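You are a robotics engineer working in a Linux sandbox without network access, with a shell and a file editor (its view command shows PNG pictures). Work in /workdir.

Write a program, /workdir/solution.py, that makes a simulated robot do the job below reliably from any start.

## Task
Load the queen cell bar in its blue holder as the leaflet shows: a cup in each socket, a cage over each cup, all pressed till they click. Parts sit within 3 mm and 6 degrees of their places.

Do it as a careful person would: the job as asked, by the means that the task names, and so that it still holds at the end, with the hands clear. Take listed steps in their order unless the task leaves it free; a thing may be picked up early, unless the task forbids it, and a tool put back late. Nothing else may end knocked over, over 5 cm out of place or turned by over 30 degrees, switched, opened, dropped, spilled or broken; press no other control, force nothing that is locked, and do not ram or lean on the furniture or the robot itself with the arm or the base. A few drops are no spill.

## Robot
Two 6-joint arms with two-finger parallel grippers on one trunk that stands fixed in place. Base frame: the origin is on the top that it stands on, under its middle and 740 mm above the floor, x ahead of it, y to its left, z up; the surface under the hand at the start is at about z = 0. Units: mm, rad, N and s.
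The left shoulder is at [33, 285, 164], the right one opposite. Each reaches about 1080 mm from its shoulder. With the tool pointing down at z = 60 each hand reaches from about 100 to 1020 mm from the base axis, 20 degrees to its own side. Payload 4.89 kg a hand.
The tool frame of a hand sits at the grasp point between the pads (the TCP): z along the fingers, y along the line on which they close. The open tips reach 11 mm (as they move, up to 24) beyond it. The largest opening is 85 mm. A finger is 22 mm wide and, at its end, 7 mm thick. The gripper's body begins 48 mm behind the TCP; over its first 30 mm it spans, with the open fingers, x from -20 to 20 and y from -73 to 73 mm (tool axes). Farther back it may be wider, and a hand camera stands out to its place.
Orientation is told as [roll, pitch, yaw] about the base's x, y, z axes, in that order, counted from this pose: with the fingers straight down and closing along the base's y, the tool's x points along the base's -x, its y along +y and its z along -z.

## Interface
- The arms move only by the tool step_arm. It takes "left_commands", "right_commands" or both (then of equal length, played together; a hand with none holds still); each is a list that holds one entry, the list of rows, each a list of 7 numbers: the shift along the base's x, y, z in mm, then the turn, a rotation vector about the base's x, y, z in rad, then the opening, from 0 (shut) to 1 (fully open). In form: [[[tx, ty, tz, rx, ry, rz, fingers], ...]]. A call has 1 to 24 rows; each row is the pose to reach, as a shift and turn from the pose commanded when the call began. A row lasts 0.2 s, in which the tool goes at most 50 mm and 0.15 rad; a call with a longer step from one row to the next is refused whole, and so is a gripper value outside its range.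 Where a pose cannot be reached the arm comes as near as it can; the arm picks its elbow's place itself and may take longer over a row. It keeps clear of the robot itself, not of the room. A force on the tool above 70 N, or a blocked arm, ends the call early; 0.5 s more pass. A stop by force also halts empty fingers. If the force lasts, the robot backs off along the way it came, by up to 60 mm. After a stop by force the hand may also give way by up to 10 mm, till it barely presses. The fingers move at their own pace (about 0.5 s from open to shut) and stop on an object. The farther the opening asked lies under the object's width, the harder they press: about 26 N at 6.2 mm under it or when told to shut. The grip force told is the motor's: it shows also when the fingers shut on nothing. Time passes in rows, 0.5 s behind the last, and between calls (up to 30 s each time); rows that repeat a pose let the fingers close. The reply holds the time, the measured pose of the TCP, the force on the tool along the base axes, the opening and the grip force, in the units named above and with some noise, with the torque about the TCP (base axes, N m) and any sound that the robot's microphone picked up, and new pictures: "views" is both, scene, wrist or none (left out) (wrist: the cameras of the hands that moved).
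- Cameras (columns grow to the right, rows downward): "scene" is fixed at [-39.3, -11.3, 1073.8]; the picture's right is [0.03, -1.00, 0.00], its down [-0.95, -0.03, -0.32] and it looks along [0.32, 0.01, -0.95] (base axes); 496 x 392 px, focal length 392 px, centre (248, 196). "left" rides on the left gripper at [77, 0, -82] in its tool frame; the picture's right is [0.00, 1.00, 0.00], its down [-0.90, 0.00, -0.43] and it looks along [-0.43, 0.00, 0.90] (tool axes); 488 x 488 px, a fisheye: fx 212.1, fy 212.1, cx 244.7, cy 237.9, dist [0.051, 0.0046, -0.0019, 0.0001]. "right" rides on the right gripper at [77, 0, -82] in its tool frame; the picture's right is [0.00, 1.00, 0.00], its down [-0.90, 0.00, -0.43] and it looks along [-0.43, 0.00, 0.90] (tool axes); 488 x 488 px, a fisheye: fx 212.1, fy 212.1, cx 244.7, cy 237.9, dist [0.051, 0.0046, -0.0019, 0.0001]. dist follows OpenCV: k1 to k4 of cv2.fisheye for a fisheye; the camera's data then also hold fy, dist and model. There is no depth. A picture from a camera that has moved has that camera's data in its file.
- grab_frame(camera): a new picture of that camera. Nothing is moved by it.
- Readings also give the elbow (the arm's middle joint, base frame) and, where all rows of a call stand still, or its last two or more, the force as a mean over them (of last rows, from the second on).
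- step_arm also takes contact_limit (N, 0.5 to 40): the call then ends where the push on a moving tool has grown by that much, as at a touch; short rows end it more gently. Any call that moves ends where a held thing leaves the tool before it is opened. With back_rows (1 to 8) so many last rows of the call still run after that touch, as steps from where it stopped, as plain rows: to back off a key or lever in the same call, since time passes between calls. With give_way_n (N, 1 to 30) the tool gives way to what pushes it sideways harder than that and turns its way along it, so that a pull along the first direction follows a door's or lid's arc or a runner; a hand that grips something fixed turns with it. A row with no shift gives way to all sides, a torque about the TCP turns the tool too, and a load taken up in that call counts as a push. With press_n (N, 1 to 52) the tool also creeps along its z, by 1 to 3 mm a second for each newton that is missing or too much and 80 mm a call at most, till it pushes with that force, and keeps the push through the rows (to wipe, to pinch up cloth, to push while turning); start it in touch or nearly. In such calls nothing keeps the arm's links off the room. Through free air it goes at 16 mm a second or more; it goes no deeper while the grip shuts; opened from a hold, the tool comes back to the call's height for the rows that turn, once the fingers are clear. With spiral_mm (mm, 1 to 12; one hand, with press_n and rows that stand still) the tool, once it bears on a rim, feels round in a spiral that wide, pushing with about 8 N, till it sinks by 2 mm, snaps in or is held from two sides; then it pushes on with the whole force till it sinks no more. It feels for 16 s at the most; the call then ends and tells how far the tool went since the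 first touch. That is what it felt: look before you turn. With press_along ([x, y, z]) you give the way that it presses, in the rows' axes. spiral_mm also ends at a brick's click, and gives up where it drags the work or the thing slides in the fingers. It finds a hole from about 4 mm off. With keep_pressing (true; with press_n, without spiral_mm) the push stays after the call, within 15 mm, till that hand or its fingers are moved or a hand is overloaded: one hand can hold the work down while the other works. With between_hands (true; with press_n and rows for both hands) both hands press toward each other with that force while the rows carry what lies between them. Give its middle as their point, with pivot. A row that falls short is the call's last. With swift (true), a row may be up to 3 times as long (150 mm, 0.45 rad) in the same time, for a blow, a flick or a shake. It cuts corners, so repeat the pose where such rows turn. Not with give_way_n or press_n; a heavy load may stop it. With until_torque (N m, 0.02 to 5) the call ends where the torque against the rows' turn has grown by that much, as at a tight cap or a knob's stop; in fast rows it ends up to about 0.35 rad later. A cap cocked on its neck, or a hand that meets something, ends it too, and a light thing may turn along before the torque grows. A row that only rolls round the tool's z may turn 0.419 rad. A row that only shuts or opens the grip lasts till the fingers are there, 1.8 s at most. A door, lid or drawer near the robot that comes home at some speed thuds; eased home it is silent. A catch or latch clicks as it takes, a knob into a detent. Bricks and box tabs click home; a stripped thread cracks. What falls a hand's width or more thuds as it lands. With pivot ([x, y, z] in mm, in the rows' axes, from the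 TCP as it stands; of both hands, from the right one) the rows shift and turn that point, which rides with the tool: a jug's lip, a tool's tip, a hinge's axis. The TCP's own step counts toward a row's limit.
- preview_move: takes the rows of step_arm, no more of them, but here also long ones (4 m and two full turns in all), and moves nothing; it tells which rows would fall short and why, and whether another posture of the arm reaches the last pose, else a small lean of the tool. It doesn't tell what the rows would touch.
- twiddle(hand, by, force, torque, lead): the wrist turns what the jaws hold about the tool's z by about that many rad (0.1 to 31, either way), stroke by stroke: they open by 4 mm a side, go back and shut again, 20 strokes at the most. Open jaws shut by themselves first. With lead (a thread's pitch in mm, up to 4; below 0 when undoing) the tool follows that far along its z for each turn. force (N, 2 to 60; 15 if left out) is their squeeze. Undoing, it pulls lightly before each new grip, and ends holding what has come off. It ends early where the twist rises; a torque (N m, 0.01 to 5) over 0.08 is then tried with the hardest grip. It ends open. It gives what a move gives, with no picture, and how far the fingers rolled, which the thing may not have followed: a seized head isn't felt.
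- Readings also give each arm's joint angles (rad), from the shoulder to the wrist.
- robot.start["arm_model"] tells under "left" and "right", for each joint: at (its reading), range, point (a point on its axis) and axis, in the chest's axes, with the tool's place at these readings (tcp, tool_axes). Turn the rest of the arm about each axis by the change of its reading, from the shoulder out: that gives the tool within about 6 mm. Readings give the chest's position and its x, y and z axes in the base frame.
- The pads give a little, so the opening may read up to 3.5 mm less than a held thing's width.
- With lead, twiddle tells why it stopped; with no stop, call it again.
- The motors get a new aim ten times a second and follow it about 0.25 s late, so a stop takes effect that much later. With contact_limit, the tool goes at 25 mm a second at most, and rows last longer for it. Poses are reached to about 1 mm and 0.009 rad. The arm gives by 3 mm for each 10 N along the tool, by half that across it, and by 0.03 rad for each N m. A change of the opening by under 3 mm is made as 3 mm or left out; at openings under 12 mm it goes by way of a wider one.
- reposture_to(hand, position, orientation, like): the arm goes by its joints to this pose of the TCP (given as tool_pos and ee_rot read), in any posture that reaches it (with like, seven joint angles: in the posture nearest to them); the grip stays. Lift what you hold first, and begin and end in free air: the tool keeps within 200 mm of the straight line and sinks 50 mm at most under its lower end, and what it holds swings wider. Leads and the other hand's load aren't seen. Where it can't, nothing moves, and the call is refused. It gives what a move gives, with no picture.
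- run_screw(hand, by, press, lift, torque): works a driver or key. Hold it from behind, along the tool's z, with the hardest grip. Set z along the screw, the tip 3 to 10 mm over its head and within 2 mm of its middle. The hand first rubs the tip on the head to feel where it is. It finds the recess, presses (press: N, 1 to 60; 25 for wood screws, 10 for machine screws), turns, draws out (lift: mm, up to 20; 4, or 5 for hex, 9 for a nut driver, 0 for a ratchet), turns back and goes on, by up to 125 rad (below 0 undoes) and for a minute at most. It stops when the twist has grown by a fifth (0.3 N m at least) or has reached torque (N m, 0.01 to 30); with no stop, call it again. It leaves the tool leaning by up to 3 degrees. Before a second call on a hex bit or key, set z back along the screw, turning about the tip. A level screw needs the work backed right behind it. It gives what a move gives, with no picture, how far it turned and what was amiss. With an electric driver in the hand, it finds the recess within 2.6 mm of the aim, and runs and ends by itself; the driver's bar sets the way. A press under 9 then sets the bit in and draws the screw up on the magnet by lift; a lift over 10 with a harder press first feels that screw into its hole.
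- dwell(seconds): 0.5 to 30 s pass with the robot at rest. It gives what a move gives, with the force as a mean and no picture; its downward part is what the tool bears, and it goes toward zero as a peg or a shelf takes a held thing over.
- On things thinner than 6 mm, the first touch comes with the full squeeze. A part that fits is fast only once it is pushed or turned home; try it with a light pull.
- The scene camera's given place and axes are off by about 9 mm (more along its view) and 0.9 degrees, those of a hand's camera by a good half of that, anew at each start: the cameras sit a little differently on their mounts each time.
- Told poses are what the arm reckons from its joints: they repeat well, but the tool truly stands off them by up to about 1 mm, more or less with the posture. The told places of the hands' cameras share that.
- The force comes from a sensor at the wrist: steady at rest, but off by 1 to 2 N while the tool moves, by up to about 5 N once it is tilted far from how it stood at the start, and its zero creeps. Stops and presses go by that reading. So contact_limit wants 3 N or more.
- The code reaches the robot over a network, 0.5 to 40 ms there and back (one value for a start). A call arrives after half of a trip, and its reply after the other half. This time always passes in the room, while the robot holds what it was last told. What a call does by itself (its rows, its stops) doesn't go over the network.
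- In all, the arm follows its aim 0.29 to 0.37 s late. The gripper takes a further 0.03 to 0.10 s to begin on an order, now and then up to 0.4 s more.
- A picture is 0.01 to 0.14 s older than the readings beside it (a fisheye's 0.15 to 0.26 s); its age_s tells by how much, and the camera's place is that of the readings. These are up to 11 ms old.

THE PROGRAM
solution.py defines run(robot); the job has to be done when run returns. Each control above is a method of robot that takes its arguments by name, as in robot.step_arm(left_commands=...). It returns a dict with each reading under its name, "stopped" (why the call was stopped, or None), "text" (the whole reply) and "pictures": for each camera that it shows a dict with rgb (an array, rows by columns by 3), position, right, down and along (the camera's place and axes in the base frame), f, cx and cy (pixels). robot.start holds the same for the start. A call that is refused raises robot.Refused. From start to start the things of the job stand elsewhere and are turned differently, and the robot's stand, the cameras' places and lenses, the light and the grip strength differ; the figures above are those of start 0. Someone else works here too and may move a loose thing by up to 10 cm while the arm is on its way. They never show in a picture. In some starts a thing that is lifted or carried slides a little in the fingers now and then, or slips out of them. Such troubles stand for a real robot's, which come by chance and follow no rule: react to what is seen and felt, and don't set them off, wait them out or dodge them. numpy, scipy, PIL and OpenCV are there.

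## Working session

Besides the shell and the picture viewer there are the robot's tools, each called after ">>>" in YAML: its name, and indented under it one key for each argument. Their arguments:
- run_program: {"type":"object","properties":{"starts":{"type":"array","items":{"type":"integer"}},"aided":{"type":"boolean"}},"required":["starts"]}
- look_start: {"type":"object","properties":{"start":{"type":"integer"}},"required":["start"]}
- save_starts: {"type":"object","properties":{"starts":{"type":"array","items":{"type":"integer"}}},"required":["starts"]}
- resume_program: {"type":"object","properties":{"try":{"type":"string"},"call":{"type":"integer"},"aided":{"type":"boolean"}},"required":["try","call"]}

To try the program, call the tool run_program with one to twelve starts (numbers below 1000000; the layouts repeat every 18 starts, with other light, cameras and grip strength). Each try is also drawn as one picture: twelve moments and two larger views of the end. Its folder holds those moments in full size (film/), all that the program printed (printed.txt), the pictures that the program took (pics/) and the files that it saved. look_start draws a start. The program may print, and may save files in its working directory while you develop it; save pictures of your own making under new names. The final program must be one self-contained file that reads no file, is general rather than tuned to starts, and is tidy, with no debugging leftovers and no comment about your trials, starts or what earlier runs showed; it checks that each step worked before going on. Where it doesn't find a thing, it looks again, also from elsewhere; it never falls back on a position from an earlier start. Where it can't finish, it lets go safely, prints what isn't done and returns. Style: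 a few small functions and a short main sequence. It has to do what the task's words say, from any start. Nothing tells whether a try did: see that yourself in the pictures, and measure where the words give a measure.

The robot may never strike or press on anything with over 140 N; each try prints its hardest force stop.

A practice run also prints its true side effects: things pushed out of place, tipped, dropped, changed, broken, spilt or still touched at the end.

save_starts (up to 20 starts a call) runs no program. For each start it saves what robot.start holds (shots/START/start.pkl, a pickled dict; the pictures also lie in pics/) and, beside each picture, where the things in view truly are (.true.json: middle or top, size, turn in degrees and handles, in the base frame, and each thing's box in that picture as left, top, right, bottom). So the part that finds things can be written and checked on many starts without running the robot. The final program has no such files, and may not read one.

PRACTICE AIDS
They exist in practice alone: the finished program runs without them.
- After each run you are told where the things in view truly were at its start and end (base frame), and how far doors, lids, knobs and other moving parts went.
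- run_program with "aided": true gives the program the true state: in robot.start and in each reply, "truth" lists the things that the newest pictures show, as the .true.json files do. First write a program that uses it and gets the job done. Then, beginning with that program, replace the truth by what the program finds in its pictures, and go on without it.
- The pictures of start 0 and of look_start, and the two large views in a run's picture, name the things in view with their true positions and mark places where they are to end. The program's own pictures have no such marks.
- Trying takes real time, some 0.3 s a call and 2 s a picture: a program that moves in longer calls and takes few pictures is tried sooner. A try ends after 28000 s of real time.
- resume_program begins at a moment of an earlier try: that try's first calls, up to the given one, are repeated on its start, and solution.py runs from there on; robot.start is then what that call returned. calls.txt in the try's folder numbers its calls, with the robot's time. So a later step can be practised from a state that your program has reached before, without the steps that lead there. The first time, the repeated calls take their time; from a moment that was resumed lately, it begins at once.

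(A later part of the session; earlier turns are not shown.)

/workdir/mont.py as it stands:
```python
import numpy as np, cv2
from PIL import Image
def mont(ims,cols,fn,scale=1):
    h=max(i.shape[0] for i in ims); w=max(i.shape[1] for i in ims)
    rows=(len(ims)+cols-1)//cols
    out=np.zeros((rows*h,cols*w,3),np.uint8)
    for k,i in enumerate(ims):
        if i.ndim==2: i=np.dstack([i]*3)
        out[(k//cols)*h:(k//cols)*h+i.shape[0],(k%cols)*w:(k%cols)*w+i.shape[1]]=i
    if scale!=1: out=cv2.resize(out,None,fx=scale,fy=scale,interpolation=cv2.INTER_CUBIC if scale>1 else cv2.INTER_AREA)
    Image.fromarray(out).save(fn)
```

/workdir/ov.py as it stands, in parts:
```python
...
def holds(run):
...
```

```bash
cd /workdir && f(){ grep -v "shot\|   part\|settle\|at grasp" runs/$1/log.txt | sed 's/ grasp \[.*//; s/  */ /g; s/the force on the tool changed.*//; s/stopped in //' | cut -c1-150; }; f 012_start8 | grep -B22 -A1 "did not click" | tail -24; echo; f 012_start12 | grep -A75 "DONE cage 4" | grep "down\|top\|press\|SETB\|heard\|gripped" | head -50
```

```text
 true [0.39 0.13 1.53] 0
 hold [ 1.81 0.6 -1.22] [ 0.83 -2.75 0.02] 0.63
 #462 t618 {'contact_limit': 8} [305.9, 40.4, 104.8] F [-0.3, -3.2, -1.1] w 27.3 []
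 #463 t620 {'contact_limit': 8} [305.2, 40.8, 100.1] F [-0.2, -3.1, 0.3] w 27.3 ["row 5 (right hand): 
 down [0. 0.] [-0.2 0.63 0.17] [-0.2 -3.1 0.3]
 #468 t630 {'contact_limit': 4} [290.0, 40.4, 134.6] F [-0.1, -0.4, 0.2] w 0.0 ["row 15 (right hand): 
 top [0.11 0.24 1.36] False
 #469 t633 {'press_n': 24} [290.3, 40.3, 133.3] F [-3.1, -3.2, 23.8] w 0.0 ['heard: snap']
 #471 t635 {'contact_limit': 4} [290.2, 40.4, 133.5] F [0.2, -0.4, 0.5] w 0.0 ["row 4 (right hand): 
 top [0.29 0.23 0.26] True
DONE cage 3
move right 9.8 [ 380.1 -349.18 13.75] tool [-0.41 -0.34 -0.85] [ 0.65 0.55 -0.53] to [289.91 85.16 37. ] [-0.85 -0. -0.53] 35.5
move right 9.9 [ 380.56 -349.23 13.75] tool [-0.41 -0.34 -0.85] [ 0.65 0.54 -0.53] to [289.91 85.16 37. ] [-0.85 -0. -0.53] 35.5
 #488 t658 {'contact_limit': 5} [383.3, -347.1, 32.6] F [-2.4, -2.5, 0.1] w 35.3 []
 gripped 27.6 [-1.7 -2.1 0.4]
 true [0.41 0.25 1.35] 0
 hold [-0.2 0.4 -2.19] [ 0.68 -4.05 0.02] 0.63
 #502 t682 {'contact_limit': 8} [305.9, 85.7, 81.1] F [-1.0, -3.6, -1.4] w 27.6 []
 #503 t684 {'contact_limit': 8} [306.1, 85.9, 75.9] F [-1.3, -4.4, 5.4] w 27.6 []
 down [0. 0.] [-0.18 0.51 -0.33] [-1.3 -4.4 5.4]
 #507 t695 {'contact_limit': 4} [290.0, 85.3, 129.0] F [-0.3, -0.7, -0.1] w 27.6 []
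 top [ 0.1 0.21 -4.24] False
SETBACK the cage did not click home
surveyed 2 bar [289.99 40.16 22. ] leaflet [476. -60. 0.] [(array([ 304., -262.]), 10), (array([292., 304.]), 20), (array([269.61, 570.3 ]), 45), (arr

 gripped 27.6 [-0.7 1.4 1.8]
 down [0. 0.] [-0.49 0.09 -0.76] [ 0.3 -1.4 2.1]
 top [1.12 0.02 3.96] False
 #557 t904 {'press_n': 10} [341.1, 79.9, 137.1] F [-0.7, 1.1, 9.4] w 26.5 []
 top [ 1.46 -0.14 3.96] False
 #560 t909 {'press_n': 10} [341.6, 80.1, 137.1] F [-1.5, -1.5, 12.3] w 26.5 []
 top [ 0.96 -0.24 4.06] False
 #563 t914 {'press_n': 10} [340.8, 79.8, 137.2] F [0.3, 0.1, 9.1] w 26.5 []
 top [ 0.59 -0.09 4.06] False
 gripped 27.6 [ 0.8 -0.4 -0.8]
SETBACK the cage did not click home
 gripped 27.1 [-0.9 1.7 1.1]
 down [0. 0.] [-0.18 -0.03 -0.43] [-0.2 -1.8 3.8]
SETBACK the right arm did not get there: row 11 (right hand): the held thing left the tool; the commanded pose is now the measured one
SETBACK no cage is in sight
SETBACK no cage is in sight
SETBACK no cage is in sight
SETBACK no cage is in sight
SETBACK no cage is in sight
SETBACK no cage is in sight
SETBACK no cage is in sight
SETBACK no cage is in sight
SETBACK no cage is in sight
SETBACK no cage is in sight
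SETBACK no cage is in sight
SETBACK no cage is in sight
SETBACK no cage is in sight
SETBACK no cage is in sight
```

```bash
cd /workdir && f(){ grep -v "   part\|settle\|at grasp" runs/$1/log.txt | sed 's/ grasp \[.*//; s/  */ /g; s/the force on the tool changed.*//; s/stopped in //' | cut -c1-190; }; f 012_start15 | grep -A24 "DONE cup 3" | grep -v "#"; grep "   part" runs/012_start15/log.txt | grep cage | tail -50 | sort -u | head -0;  python - <<'E'
from ov import *
H=holds('012_start15'); s=H[4][2]
print([(t['name'],t['centre']) for t in s['truth'] if 'cage' in t['name']])
mont([s['pic']['rgb'],np.array(__import__('PIL.Image').Image.open(sorted(glob.glob('runs/012_start15/film/*'))[5]).convert('RGB'))],2,'v/a.png')
E
```

```text
DONE cup 3
move left 8.8 [116.04 112.48 8.5 ] tool [ 0.38 0.19 -0.91] [0.8 0.42 0.42] to [289.99 35.51 38.01] [ 0.85 -0.31 -0.42] 31.0
 shot 36 left [ 57.4 72.3 141.2]
 shot 37 left [ 57.1 152.1 141.4]
move left 8.8 [117.68 111.62 8.5 ] tool [ 0.38 0.19 -0.91] [0.81 0.4 0.42] to [289.99 35.51 38.01] [ 0.85 -0.31 -0.42] 31.0
 gripped 17.2 [ 0.4 -1. 0.1]
 shot 38 left [270.9 42.8 77.2]
 true [-0.47 -0.11 -0.46] 0
 hold [-1.15 0.17 0.26] [ 0.01 -1.23 0. ] 0.88
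 down [0. 0.] [ 2.08 -0.14 14.13] [ 0.1 -0.6 0.4]
 down [1.4 0. ] [ 1.17 -0.26 14.73] [-0.3 -0.9 0.7]
[('roller cage', [176.0, -287.0, 14.0]), ('roller cage', [402.0, -44.0, 14.0]), ('roller cage', [401.0, -143.0, 14.0]), ('roller cage', [171.0, -184.0, 14.0]), ('roller cage', [415.0, -400.0, 19.0]), ('cage rack', [356.0, -313.0, 11.0])]
```

View /workdir/v/a.png

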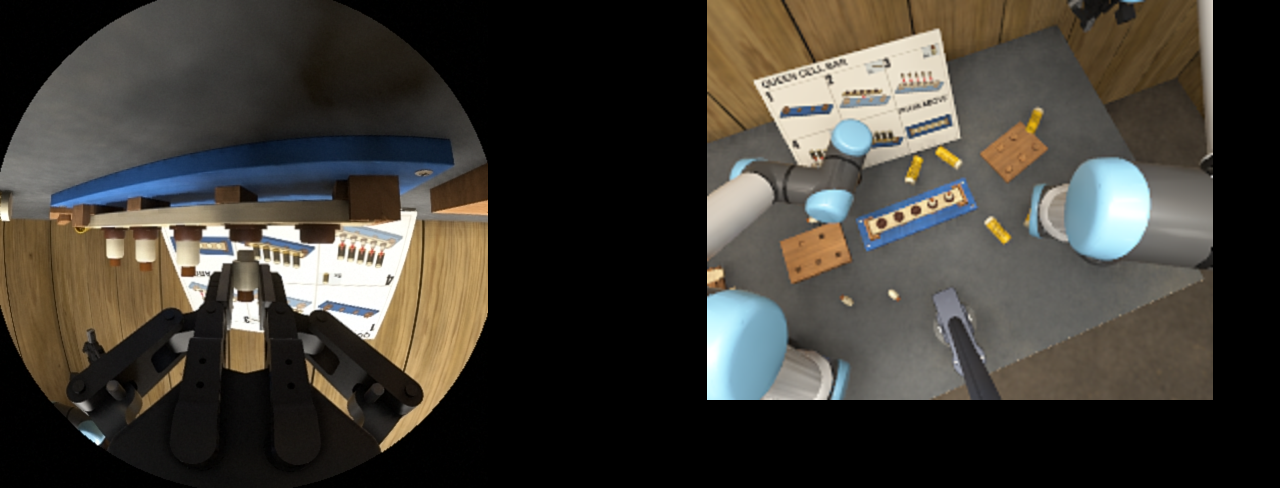

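```bash
cd /workdir && cat build.sh && wc -l src/*.py && cat src/a_base.py src/b_see.py
```

```text
#!/bin/sh
# build.sh [extra files...]: concatenates the parts into solution.py
cd /workdir && cat src/a_base.py src/b_see.py src/c_move.py src/d_plan.py src/e_job.py "$@" > solution.py && python -m pyflakes solution.py 2>/dev/null | head; python -c "import ast;ast.parse(open('/workdir/solution.py').read())"; wc -l solution.py
  144 src/a_base.py
  375 src/b_see.py
  164 src/c_move.py
  150 src/d_plan.py
   41 src/dev.py
  386 src/e_job.py
   16 src/x1.py
 1276 total
"""Load the queen cell bar: bar into its holder, a cup into each socket, a cage over each cup."""
import functools
import itertools
from dataclasses import dataclass, replace

import cv2
import numpy as np
from scipy import ndimage
from scipy.spatial.transform import Rotation

EX, EY, UP = np.eye(3)
TOOL_DOWN = np.diag([-1.0, 1.0, -1.0])
WRIST = 242.0
CAMERA_PLACE = np.array([77.0, 0.0, -82.0])
CAMERA_AXES = np.array([[0, 1, 0], [-0.9023, 0, -0.4311], [-0.4311, 0, 0.9023]]).T

# Shapes in mm. Boxes are (low corner, high corner) in their thing's frame, long side along y.
PLATE = ((-45, -150, 0), (45, 150, 12))
SUPPORTS = [((-18, y - 7.6, 12), (18, y + 7.6, 22)) for y in (-40.3, 40.3)]
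POCKETS = [((-28, y - 15, 12), (28, y + 15, 35)) for y in (-115, 115)]
BAR = ((-18, -120, 0), (18, 120, 12))
SOCKETS = [np.array([0.0, y, 0.0]) for y in (-90, -45, 0, 45, 90)]
RACK_SPOTS = [(-28, -50, 0), (-28, 0, 0), (-28, 50, 0), (28, -25, 0), (28, 25, 0)]
FEELING = ((1.4, 0), (-1.4, 0), (0, 1.4), (0, -1.4), (2.8, 0), (-2.8, 0), (1.7, 1.7), (-1.7, -1.7), (1.7, -1.7), (-1.7, 1.7))
BAR_SEAT, FLANGE_TOP, SOCKET_TOP = 22.0, 15.0, 23.0


@dataclass(frozen=True)
class Kind:
    """A turned part. Its profile is (height, radius) from the end that goes down; `seat` is that end's height on the bar."""
    name: str
    profile: tuple
    colour_change: float
    seat: float
    radius: float
    length: float


CUP = Kind("cup", ((0, 0), (0, 4.6), (1.5, 6), (7, 6), (7, 8.5), (23, 8.5), (25, 6.5), (25, 5.5),
                   (33, 5.5), (33, 0)), 25, 16, 8.5, 33)
CAGE = Kind("cage", ((0, 0), (0, 13.6), (66, 13.6), (66, 14), (72, 14), (72, 0)), 66, 15, 13.75, 72)


@dataclass(frozen=True, eq=False)
class Pose:
    pos: np.ndarray
    rot: np.ndarray

    def __call__(self, points):
        return np.asarray(points, float) @ self.rot.T + self.pos

    def __mul__(self, other):
        return Pose(self(other.pos), self.rot @ other.rot)

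    def inverse(self):
        return Pose(-self.pos @ self.rot, self.rot.T)

    def shifted(self, shift):
        return Pose(self.pos + shift, self.rot)

    @property
    def axis(self):
        return self.rot[:, 2]


@dataclass(eq=False)
class Part:
    kind: Kind
    pose: Pose

    @property
    def middle(self):
        return self.pose(UP * self.kind.length / 2)

    @property
    def spine(self):
        return self.pose(np.outer(np.linspace(0, self.kind.length, 5), UP))

    @property
    def rest_height(self):
        return self.kind.radius

    @property
    def level(self):
        return abs(self.spine[:, 2] - self.kind.radius).max() < 1.2


@dataclass(eq=False)
class Bar:
    pose: Pose
    rest_height = 12.0

    @property
    def middle(self):
        return self.pose(UP * 12)

    @property
    def spine(self):
        return self.pose([(0, y, 12) for y in range(-110, 111, 20)])


@dataclass(eq=False)
class Block:
    """An obstacle: a rectangle with rounded corners, solid up to the height `top`."""
    pose: Pose
    half_x: float
    half_y: float
    top: float
    corner: float = 0.0


def unit(vector):
    return vector / (np.linalg.norm(vector, axis=-1, keepdims=True) + 1e-12)


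def turn(vector):
    return Rotation.from_rotvec(vector).as_matrix()


def heading(angle):
    return np.array([np.cos(angle), np.sin(angle), 0.0])


def axes_of(z, x):
    """Right-handed axes with this z, and x as near to the given one as it can be."""
    x = unit(x - z * (x @ z))
    return np.column_stack([x, np.cross(z, x), z])


def flat_pose(x, y, yaw, z=0.0):
    return Pose(np.array([x, y, z], float), turn(UP * yaw))


def lying(kind, middle, axis):
    return Part(kind, Pose(middle - axis * kind.length / 2, axes_of(axis, UP)))


def gap(a, b):
    """Distance seen from above."""
    return np.linalg.norm((np.asarray(a) - b)[..., :2], axis=-1)


def ramp(values, low, high):
    return np.clip((values - low) / (high - low), 0, 1)


# ---------------------------------------------------------------- pictures and outline fitting

class View:
    """One picture of a hand camera. `mount` is that hand's array of camera mounting errors."""

    def __init__(self, picture, tool, opening, mount):
        self.lens, self.tool, self.mount = picture, tool, mount
        rgb = picture["rgb"].astype(np.float32)
        row, column = np.indices(rgb.shape[:2])
        side = abs(column - picture["cx"])
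        between_fingers = (side < opening * 0.9 - 8) & (row < 375)
        self.clear = (np.hypot(side, row - picture["cy"]) < 232) & ((row < 268) | between_fingers)
        top, low = rgb.max(2), rgb.min(2)
        grey = self.clear & (top - low < 0.25 * top) & (top > 40) & (top < 245)
        cast = np.median(rgb[grey] / top[grey][:, None], 0) if grey.any() else np.ones(3)
        balanced = rgb * (cast.mean() / cast).astype(np.float32)
        glare = ramp(low, 215, 250)[..., None]
        self.rgb = np.minimum(balanced * (1 - glare) + rgb * glare, 255)

    def camera(self, mount=None):
        mount = self.mount if mount is None else mount
        return self.tool * Pose(CAMERA_PLACE + mount[:3], CAMERA_AXES @ turn(mount[3:]))

    def project(self, points, mount=None):
        x, y, z = np.moveaxis(self.camera(mount).inverse()(points), -1, 0)
        radius = np.hypot(x, y) + 1e-9
        angle, lens = np.arctan2(radius, z), self.lens
        scale = angle * np.polyval([*lens["dist"][::-1], 1], angle ** 2) / radius
        return np.stack([lens["f"] * scale * x + lens["cx"], lens["fy"] * scale * y + lens["cy"]], -1)

    def shows(self, pixels):
        return sample(self.clear.astype(np.float32), pixels) > 0.9


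def sample(image, pixels):
    grid = pixels.reshape(len(pixels), -1, 2).astype(np.float32)
    values = cv2.remap(image, grid[..., 0], grid[..., 1], cv2.INTER_CUBIC)
    return values.reshape(pixels.shape[:-1] + image.shape[2:])


def box_outline(box, eye, top_only=False):
    """Points and tangents on the edges of a box that bound it as seen from the eye."""
    corners, points, tangents = np.array(box, float), [], []
    faces_eye = np.array([eye < corners[0], eye > corners[1]])
    for along, (a, b) in enumerate(((1, 2), (0, 2), (0, 1))):
        for i, j in itertools.product((0, 1), (0, 1)):
            if faces_eye[i, a] != faces_eye[j, b] and (not top_only or (b, j) == (2, 1)):
                for place in np.arange(corners[0, along] + 2.5, corners[1, along] - 2, 5):
                    points.append(np.zeros(3))
                    points[-1][[along, a, b]] = place, corners[i, a], corners[j, b]
                    tangents.append(np.eye(3)[along])
    return np.reshape(points, (-1, 3)), np.reshape(tangents, (-1, 3))


def turned_outline(profile, eye, colour_change=None):
    """Points and tangents on the visible outline of a body turned about z."""
    profile = np.array(profile, float)
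    angles = np.linspace(0, 2 * np.pi, 36, endpoint=False)
    outward = np.array([heading(a) for a in angles])
    facing = [(h1 - h0) * (outward @ eye - r0) > (r1 - r0) * (eye[2] - h0)
              for (h0, r0), (h1, r1) in zip(profile, profile[1:])]
    points, tangents = [], []
    for i, (height, radius) in enumerate(profile[1:-1]):
        seen = facing[i] | facing[i + 1] if height == colour_change else facing[i] ^ facing[i + 1]
        points += list(outward[seen] * radius + UP * height)
        tangents += list(np.cross(UP, outward[seen]))
        length = profile[i + 2, 0] - height
        if length > 3 and radius < np.hypot(*eye[:2]):
            for side in (-1, 1):
                rim = radius * heading(np.arctan2(eye[1], eye[0]) + side * np.arccos(radius / np.hypot(*eye[:2])))
                points += [rim + UP * (height + h) for h in np.arange(1, length - 0.5, 2)]
                tangents += [UP] * (len(points) - len(tangents))
    points, tangents = np.array(points), np.array(tangents)
    rays = points[:, None] + unit(eye - points)[:, None] * np.arange(1.0, 20, 1.5)[:, None]
    solid = np.interp(rays[..., 2], profile[:, 0] + np.arange(len(profile)) * 1e-6, profile[:, 1])
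    visible = (np.hypot(rays[..., 0], rays[..., 1]) > solid - 0.2).all(1)
    return points[visible], tangents[visible]


def joined(outlines):
    return tuple(np.vstack(column) for column in zip(*outlines))


def holder_outline(eye):
    return joined([box_outline(PLATE, eye, top_only=True)] + [box_outline(box, eye) for box in SUPPORTS])


def bar_outline(eye):
    flange = ((12, 0), (12, 13.5), (FLANGE_TOP, 13.5), (FLANGE_TOP, 11), (SOCKET_TOP - 1, 11), (SOCKET_TOP - 1, 0))
    outlines = [box_outline(BAR, eye, top_only=True)]
    for socket in SOCKETS:
        points, tangents = turned_outline(flange, eye - socket)
        on_wood = points[:, 2] <= FLANGE_TOP
        outlines.append((points[on_wood] + socket, tangents[on_wood]))
    return joined(outlines)


def find_edges(view, image, pose, outline, reach):
    """For each outline point in view, the strongest edge within `reach` pixels across it."""
    points, tangents = outline(pose.inverse()(view.camera().pos))
    pixels = view.project(pose(points))
    normals = unit(view.project(pose(points + 0.1 * tangents)) - pixels)[:, ::-1] * [-1, 1]
    steps = np.arange(-reach - 1.5, reach + 1.6, 0.25)
    lines = sample(image, pixels[:, None] + steps[:, None] * normals[:, None]).reshape(len(points), len(steps), -1)
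    slope = 4 * np.linalg.norm(ndimage.gaussian_filter1d(lines, 2, axis=1, order=1), axis=2)
    peak = (slope[:, 1:-1] >= slope[:, :-2]) & (slope[:, 1:-1] > slope[:, 2:]) & (abs(steps[1:-1]) <= reach)
    merit = slope[:, 1:-1] * peak * np.exp(-(steps[1:-1] / reach) ** 2)
    best, index = merit.argmax(1) + 1, np.arange(len(points))
    before, at, after = (slope[index, best + k] for k in (-1, 0, 1))
    offset = steps[best] + 0.125 * (before - after) / np.minimum(before - 2 * at + after, -1e-6)
    shown = view.shows(pixels)
    found = shown & (merit.max(1) > 0) & (at > 9)
    return points[found], (pixels + offset[:, None] * normals)[found], normals[found], shown.sum()


def fit(pose, outline, views, images, freedom, reaches=(6, 3, 2), mount=None):
    """Lay a model's outline on the pictures' edges; returns its pose and the share of the outline that matches.

    `freedom` is the expected error: shift along the base's axes (mm), turn about the thing's own (rad).
    With `mount`, the camera's mounting errors are fitted too and written into that array.
    """
    spread = np.array([*freedom, *([5, 5, 5, 0.01, 0.01, 0.01] if mount is not None else [])])
    guess = np.zeros(len(spread))

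    def moved(x):
        return Pose(pose.pos + x[:3] * spread[:3], pose.rot @ turn(x[3:6] * spread[3:6]))

    def misses(x):
        trial = None if mount is None else x[6:] * spread[6:]
        return np.concatenate([((view.project(moved(x)(points), trial) - pixels) * normals).sum(1)
                               for view, (points, pixels, normals, _) in zip(views, edges)])

    for reach in reaches:
        edges = [find_edges(view, image, moved(guess), outline, reach) for view, image in zip(views, images)]
        for _ in range(3):
            miss = misses(guess)
            slopes = np.column_stack([(misses(guess + step) - miss) * 100 for step in np.eye(len(guess)) / 100])
            weighted = slopes.T / (1 + (miss * 3 / reach) ** 2) / 2
            guess = guess - np.linalg.solve(weighted @ slopes + np.eye(len(guess)), weighted @ miss + guess)
        if mount is not None:
            mount[:] = guess[6:] * spread[6:]
    return moved(guess), (abs(misses(guess)) < 1).sum() / max(sum(edge[3] for edge in edges), 20)


def fit_thing(thing, views, shift, reaches, spin=None):
    """Fit a part or the bar, which may be off by `shift` along the base's axes and by `spin` about its own."""
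    images = [view.rgb for view in views]
    if isinstance(thing, Bar):
        pose, match = fit(thing.pose, bar_outline, views, images, (*shift, *(spin or (0.01, 0.01, 0.03))), reaches)
        return Bar(pose), match
    kind, middle = thing.kind, Pose(UP * thing.kind.length / 2, np.eye(3))
    if kind is CAGE:
        sizes = [int(750 / np.linalg.norm(view.camera().pos - thing.middle)) | 1 for view in views]
        images = [cv2.morphologyEx(image, cv2.MORPH_CLOSE, np.ones((n, n))) for image, n in zip(images, sizes)]

    def outline(eye):
        points, tangents = turned_outline(kind.profile, eye + middle.pos, kind.colour_change)
        return points - middle.pos, tangents

    pose, match = fit(thing.pose * middle, outline, views, images, (*shift, *(spin or (0.1, 0.08, 0.01))), reaches)
    return Part(kind, pose * middle.inverse()), match


# ---------------------------------------------------------------- finding things on the table

class Plan:
    """A view redrawn from above on a square grid, as maps (0 to 1) of the colours that matter."""

    def __init__(self, view, centre, half, cell, height=14.0):
        xs, ys = (centre[i] + np.arange(-half[i], half[i], cell) for i in (0, 1))
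        self.cell, self.points = cell, np.stack(np.broadcast_arrays(xs[:, None], ys[None], height), -1)
        pixels, eye = view.project(self.points), view.camera().pos
        self.slant = gap(self.points, eye) / (eye[2] - height)
        self.shown = view.shows(pixels) & (self.slant < 1.2)
        rgb = np.clip(sample(view.rgb, pixels), 1, 255)
        hue, saturation, value = np.moveaxis(cv2.cvtColor(rgb, cv2.COLOR_RGB2HSV), -1, 0)
        pale = self.shown & (saturation < 0.25)
        table = np.percentile(value[pale], 40) if pale.any() else 128
        level = cv2.medianBlur(np.where(pale, value, table).astype(np.uint8), int(95 / cell) | 1).astype(np.float32)
        coloured = self.shown * ramp(saturation, 0.3, 0.45) * ramp(value, 35, 60)
        unstained = self.shown * ramp(saturation, 0.38, 0.28) * ~((hue > 150) & (hue < 270) & (saturation > 0.15))
        self.value = value
        self.blue = self.shown * ((hue > 175) & (hue < 245)) * ramp(saturation, 0.15, 0.3)
        self.yellow = coloured * ramp(hue, 35, 41) * (hue < 75)
        self.brown = self.shown * ramp(saturation, 0.2, 0.4) * ((hue < 36) | (hue > 340)) * ramp(value, 25, 45)
        self.wood = self.shown * ramp(saturation, 0.22, 0.34) * (hue > 10) * (hue < np.where(value > 235, 60, 38))
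        self.wood *= value > 0.5 * table
        self.cream = unstained * ramp(value, level + 5, level + 10 + 0.5 * np.minimum(level, 245 - level).clip(0))
        self.paper = unstained * ramp(value, table * 1.05, min(table * 1.5, (table + 255) / 2 + 5))


def patch(cell, angle, size, inside, outside=None):
    """Filter for the mean over the `inside` boxes less that over the rest of the `outside` box.

    Boxes are (from, to, half width) along the heading `angle`.
    """
    steps = np.arange(-(size // cell), size // cell + 1) * cell
    along = steps[:, None] * np.cos(angle) + steps[None] * np.sin(angle)
    across = abs(steps[None] * np.cos(angle) - steps[:, None] * np.sin(angle))

    def cover(start, end, half):
        return ramp(np.minimum(np.minimum(along - start, end - along), half - across), -cell / 2, cell / 2)

    inner = np.max([cover(*box) for box in inside], 0)
    weights = inner / inner.sum()
    if outside:
        outer = (cover(*outside) - np.max([cover(a - 2, b + 2, half + 2) for a, b, half in inside], 0)).clip(0)
        weights -= outer / outer.sum()
    return weights.astype(np.float32)


def respond(image, kernel):
    return cv2.filter2D(image.astype(np.float32), -1, kernel, borderType=cv2.BORDER_CONSTANT)


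def likeness(kind, plan, angle):
    """How much each place looks like the middle of a part that lies with its top towards this heading."""
    if kind is CUP:
        body = respond(plan.cream, patch(plan.cell, angle, 28, [(-9, 8, 7.5), (-15, -9, 5)], (-22, 16, 15)))
        return body * (0.4 + 0.6 * respond(plan.brown, patch(plan.cell, angle, 28, [(10, 16, 4)])))
    mesh = ndimage.grey_closing(plan.yellow, int(5 / plan.cell) | 1)
    tube = respond(mesh, patch(plan.cell, angle, 50, [(-34, 28, 11)], (-44, 38, 17)))
    return tube * (0.7 + 0.3 * respond(plan.cream, patch(plan.cell, angle, 50, [(31, 36, 10)])))


def overlaps(part, other):
    """Whether the middle of a part lies where another part is, as seen from above."""
    local = abs((part.middle - other.middle) * [1, 1, 0] @ other.pose.rot)
    return local[1] < other.kind.radius + 3 and local[2] < other.kind.length / 2 + 5


def lying_parts(view, widest=0.85):
    """The cups and cages that lie below a view."""
    eye = view.camera().pos
    half = (eye[2] - 14) * widest + 45
    plan, parts = Plan(view, eye, (half, half), 1.5), []
    angles = np.radians(np.arange(0, 360, 10))
    for kind in (CAGE, CUP):
        scores = np.array([likeness(kind, plan, angle) for angle in angles])
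        best = scores.max(0) * (plan.slant < widest)
        while best.max() > 0.4:
            cell = np.unravel_index(best.argmax(), best.shape)
            rough = lying(kind, plan.points[cell], heading(angles[scores[:, cell[0], cell[1]].argmax()]))
            part, match = fit_thing(rough, [view], (3, 3, 3), (4, 2), (0.1, 0.05, 0.01))
            sure = match > 0.4 if kind is CAGE else match > 0.7 and match * best[cell] > 0.48
            if sure and shows_whole(view, part) and not any(overlaps(part, other) for other in parts):
                parts.append(part)
            local = abs((plan.points - rough.middle) @ rough.pose.rot)
            best[(local[..., 1] < kind.radius * 1.6) & (local[..., 2] < kind.length * 0.7)] = 0
    return parts


def slant(view, point):
    eye = view.camera().pos
    return gap(point, eye) / (eye[2] - point[2])


def shows_whole(view, thing):
    return view.shows(view.project(thing.spine[[0, -1]] if isinstance(thing, Part) else thing.spine[4:-4])).all()


def best_views(thing, views):
    return sorted((view for view in views if shows_whole(view, thing)), key=lambda view: slant(view, thing.middle))[:3]


def lowered(thing, view, height):
    """The thing moved along the line of sight until its middle is at this height."""
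    sight = thing.middle - view.camera().pos
    return replace(thing, pose=thing.pose.shifted(sight * (height - thing.middle[2]) / sight[2]))


def located(thing, views, rises=(0, 6, 12)):
    """The thing fitted in the views that see it best, and how well it matches. It may lie higher than the table."""
    views, trials = best_views(thing, views), [(thing, 0.0)]
    for rise in rises if views else ():
        trial, match = fit_thing(lowered(thing, views[0], thing.rest_height + rise), views, (3, 3, 1.5), (5, 3, 2))
        trials.append((trial, match - rise / 400))
    return max(trials, key=lambda trial: trial[1])


def levelled(part, views):
    """The part fitted as lying flat on the table."""
    views = best_views(part, views) or views[:1]
    flat = lying(part.kind, lowered(part, views[0], part.kind.radius).middle, unit(part.pose.axis * [1, 1, 0]))
    return fit_thing(flat, views, (2, 2, 0.01), (3, 2), (0.05, 1e-4, 1e-4))[0]


class Mosaic:
    """The colour maps of several views, each place taken from the view that looks most steeply down on it."""

    def __init__(self, views, height=12.0):
        plans = [Plan(view, (330, 50), (330, 650), 2.0, height) for view in views]
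        slants = np.array([np.where(plan.shown, plan.slant, 9) for plan in plans])
        self.cell, self.points, choice = 2.0, plans[0].points, slants.argmin(0)[None]
        for name in ("blue", "wood", "cream", "paper", "value", "shown"):
            setattr(self, name, np.take_along_axis(np.array([getattr(plan, name) for plan in plans]), choice, 0)[0])

    def rectangles(self, mask, closing, opening):
        """The connected patches of a mask as (pose, width, length), largest first."""
        mask = mask.astype(np.uint8)
        for operation, size in ((cv2.MORPH_CLOSE, closing), (cv2.MORPH_OPEN, opening)):
            disc = cv2.getStructuringElement(cv2.MORPH_ELLIPSE, (int(size / self.cell) | 1,) * 2)
            mask = cv2.morphologyEx(mask, operation, disc)
        labels, count = ndimage.label(mask)
        found = []
        for label in range(1, count + 1):
            (x, y), (a, b), angle = cv2.minAreaRect(self.points[labels == label][:, :2].astype(np.float32))
            yaw = (angle + (90 if a > b else 0) + 90) % 180 - 90
            found.append((flat_pose(x, y, np.radians(yaw)), min(a, b) + self.cell, max(a, b) + self.cell))
        return sorted(found, key=lambda item: -item[1] * item[2])

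    def best_match(self, score, angles):
        scores = np.array([score(angle) for angle in angles])
        index, row, column = np.unravel_index(scores.argmax(), scores.shape)
        return flat_pose(*self.points[row, column, :2], angles[index]), scores.max()


def find_holder(mosaic):
    for pose, width, length in mosaic.rectangles(mosaic.blue > 0.5, 40, 30):
        if abs(width - 90) < 25 and abs(length - 300) < 35:
            return pose
    return None


def find_bar(mosaic):
    """The bar is a cream strip with five dark sockets in a row."""
    def score(angle):
        wood = [(y - 7, y + 7, 15) for y in (-112, -67.5, -22.5, 22.5, 67.5, 112)]
        sockets = patch(mosaic.cell, angle + np.pi / 2, 136, [(s[1] - 10, s[1] + 10, 10) for s in SOCKETS])
        around = patch(mosaic.cell, angle + np.pi / 2, 136, [(-120, 120, 18)], (-134, 134, 28))
        return respond(mosaic.cream, patch(mosaic.cell, angle + np.pi / 2, 136, wood) - sockets + around) / 1.6

    pose, match = mosaic.best_match(score, np.radians(np.arange(-90, 90, 3)))
    return pose if match > 0.5 else None


def find_leaflet(mosaic):
    """The middle of the leaflet's lower edge; the sheet rises along this pose's x."""
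    def score(angle):
        return respond(mosaic.paper, patch(mosaic.cell, angle, 216, [(0, 12, 210)], (-14, 12, 214)))

    pose, match = mosaic.best_match(score, np.radians(np.arange(-45, 46, 1.5)))
    return pose if match > 0.5 else None


def find_woodwork(mosaic, holder, parts):
    """The racks and other wooden things that stand about, as blocks."""
    blocks, wood = [], mosaic.wood * (abs(holder.inverse()(mosaic.points))[..., :2] > [45, 150]).any(-1)
    while True:
        pose, match = mosaic.best_match(
            lambda angle: respond(wood, patch(mosaic.cell, angle, 104, [(-55, 55, 75)], (-65, 65, 85))),
            np.radians(np.arange(-90, 90, 2)))
        if match < 0.6:
            break
        blocks += rack_blocks(mosaic, pose)
        wood = wood * (abs(pose.inverse()(mosaic.points))[..., :2] > [65, 85]).any(-1)
    for part in parts:
        wood = wood * (gap(mosaic.points, part.middle) > part.kind.length / 2)
    others = [found for found in mosaic.rectangles(wood > 0.5, 30, 36) if found[2] > 90]
    return blocks + [Block(pose, width / 2 + 5, length / 2 + 25, 45) for pose, width, length in others]


def rack_blocks(mosaic, pose):
    """A rack is a thick board with five dark holes, or a thin one with five pegs, in rows of three and two."""
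    def around(spots, radius):
        return [mosaic.value[gap(mosaic.points, spot) < radius] for spot in spots]

    layouts = [pose(np.array(RACK_SPOTS) * [flip, 1, 1]) for flip in (1, -1)]
    spots = max(layouts, key=lambda spots: np.median([np.std(values) for values in around(spots, 15)]))
    darkness = np.median([near.min() / np.median(far) for near, far in zip(around(spots, 5), around(spots, 15))])
    if darkness < 0.7:
        return [Block(pose, 55, 75, 20)]
    return [Block(pose, 55, 75, 10)] + [Block(flat_pose(*spot[:2], 0), 11, 11, 22, 11) for spot in spots]
```

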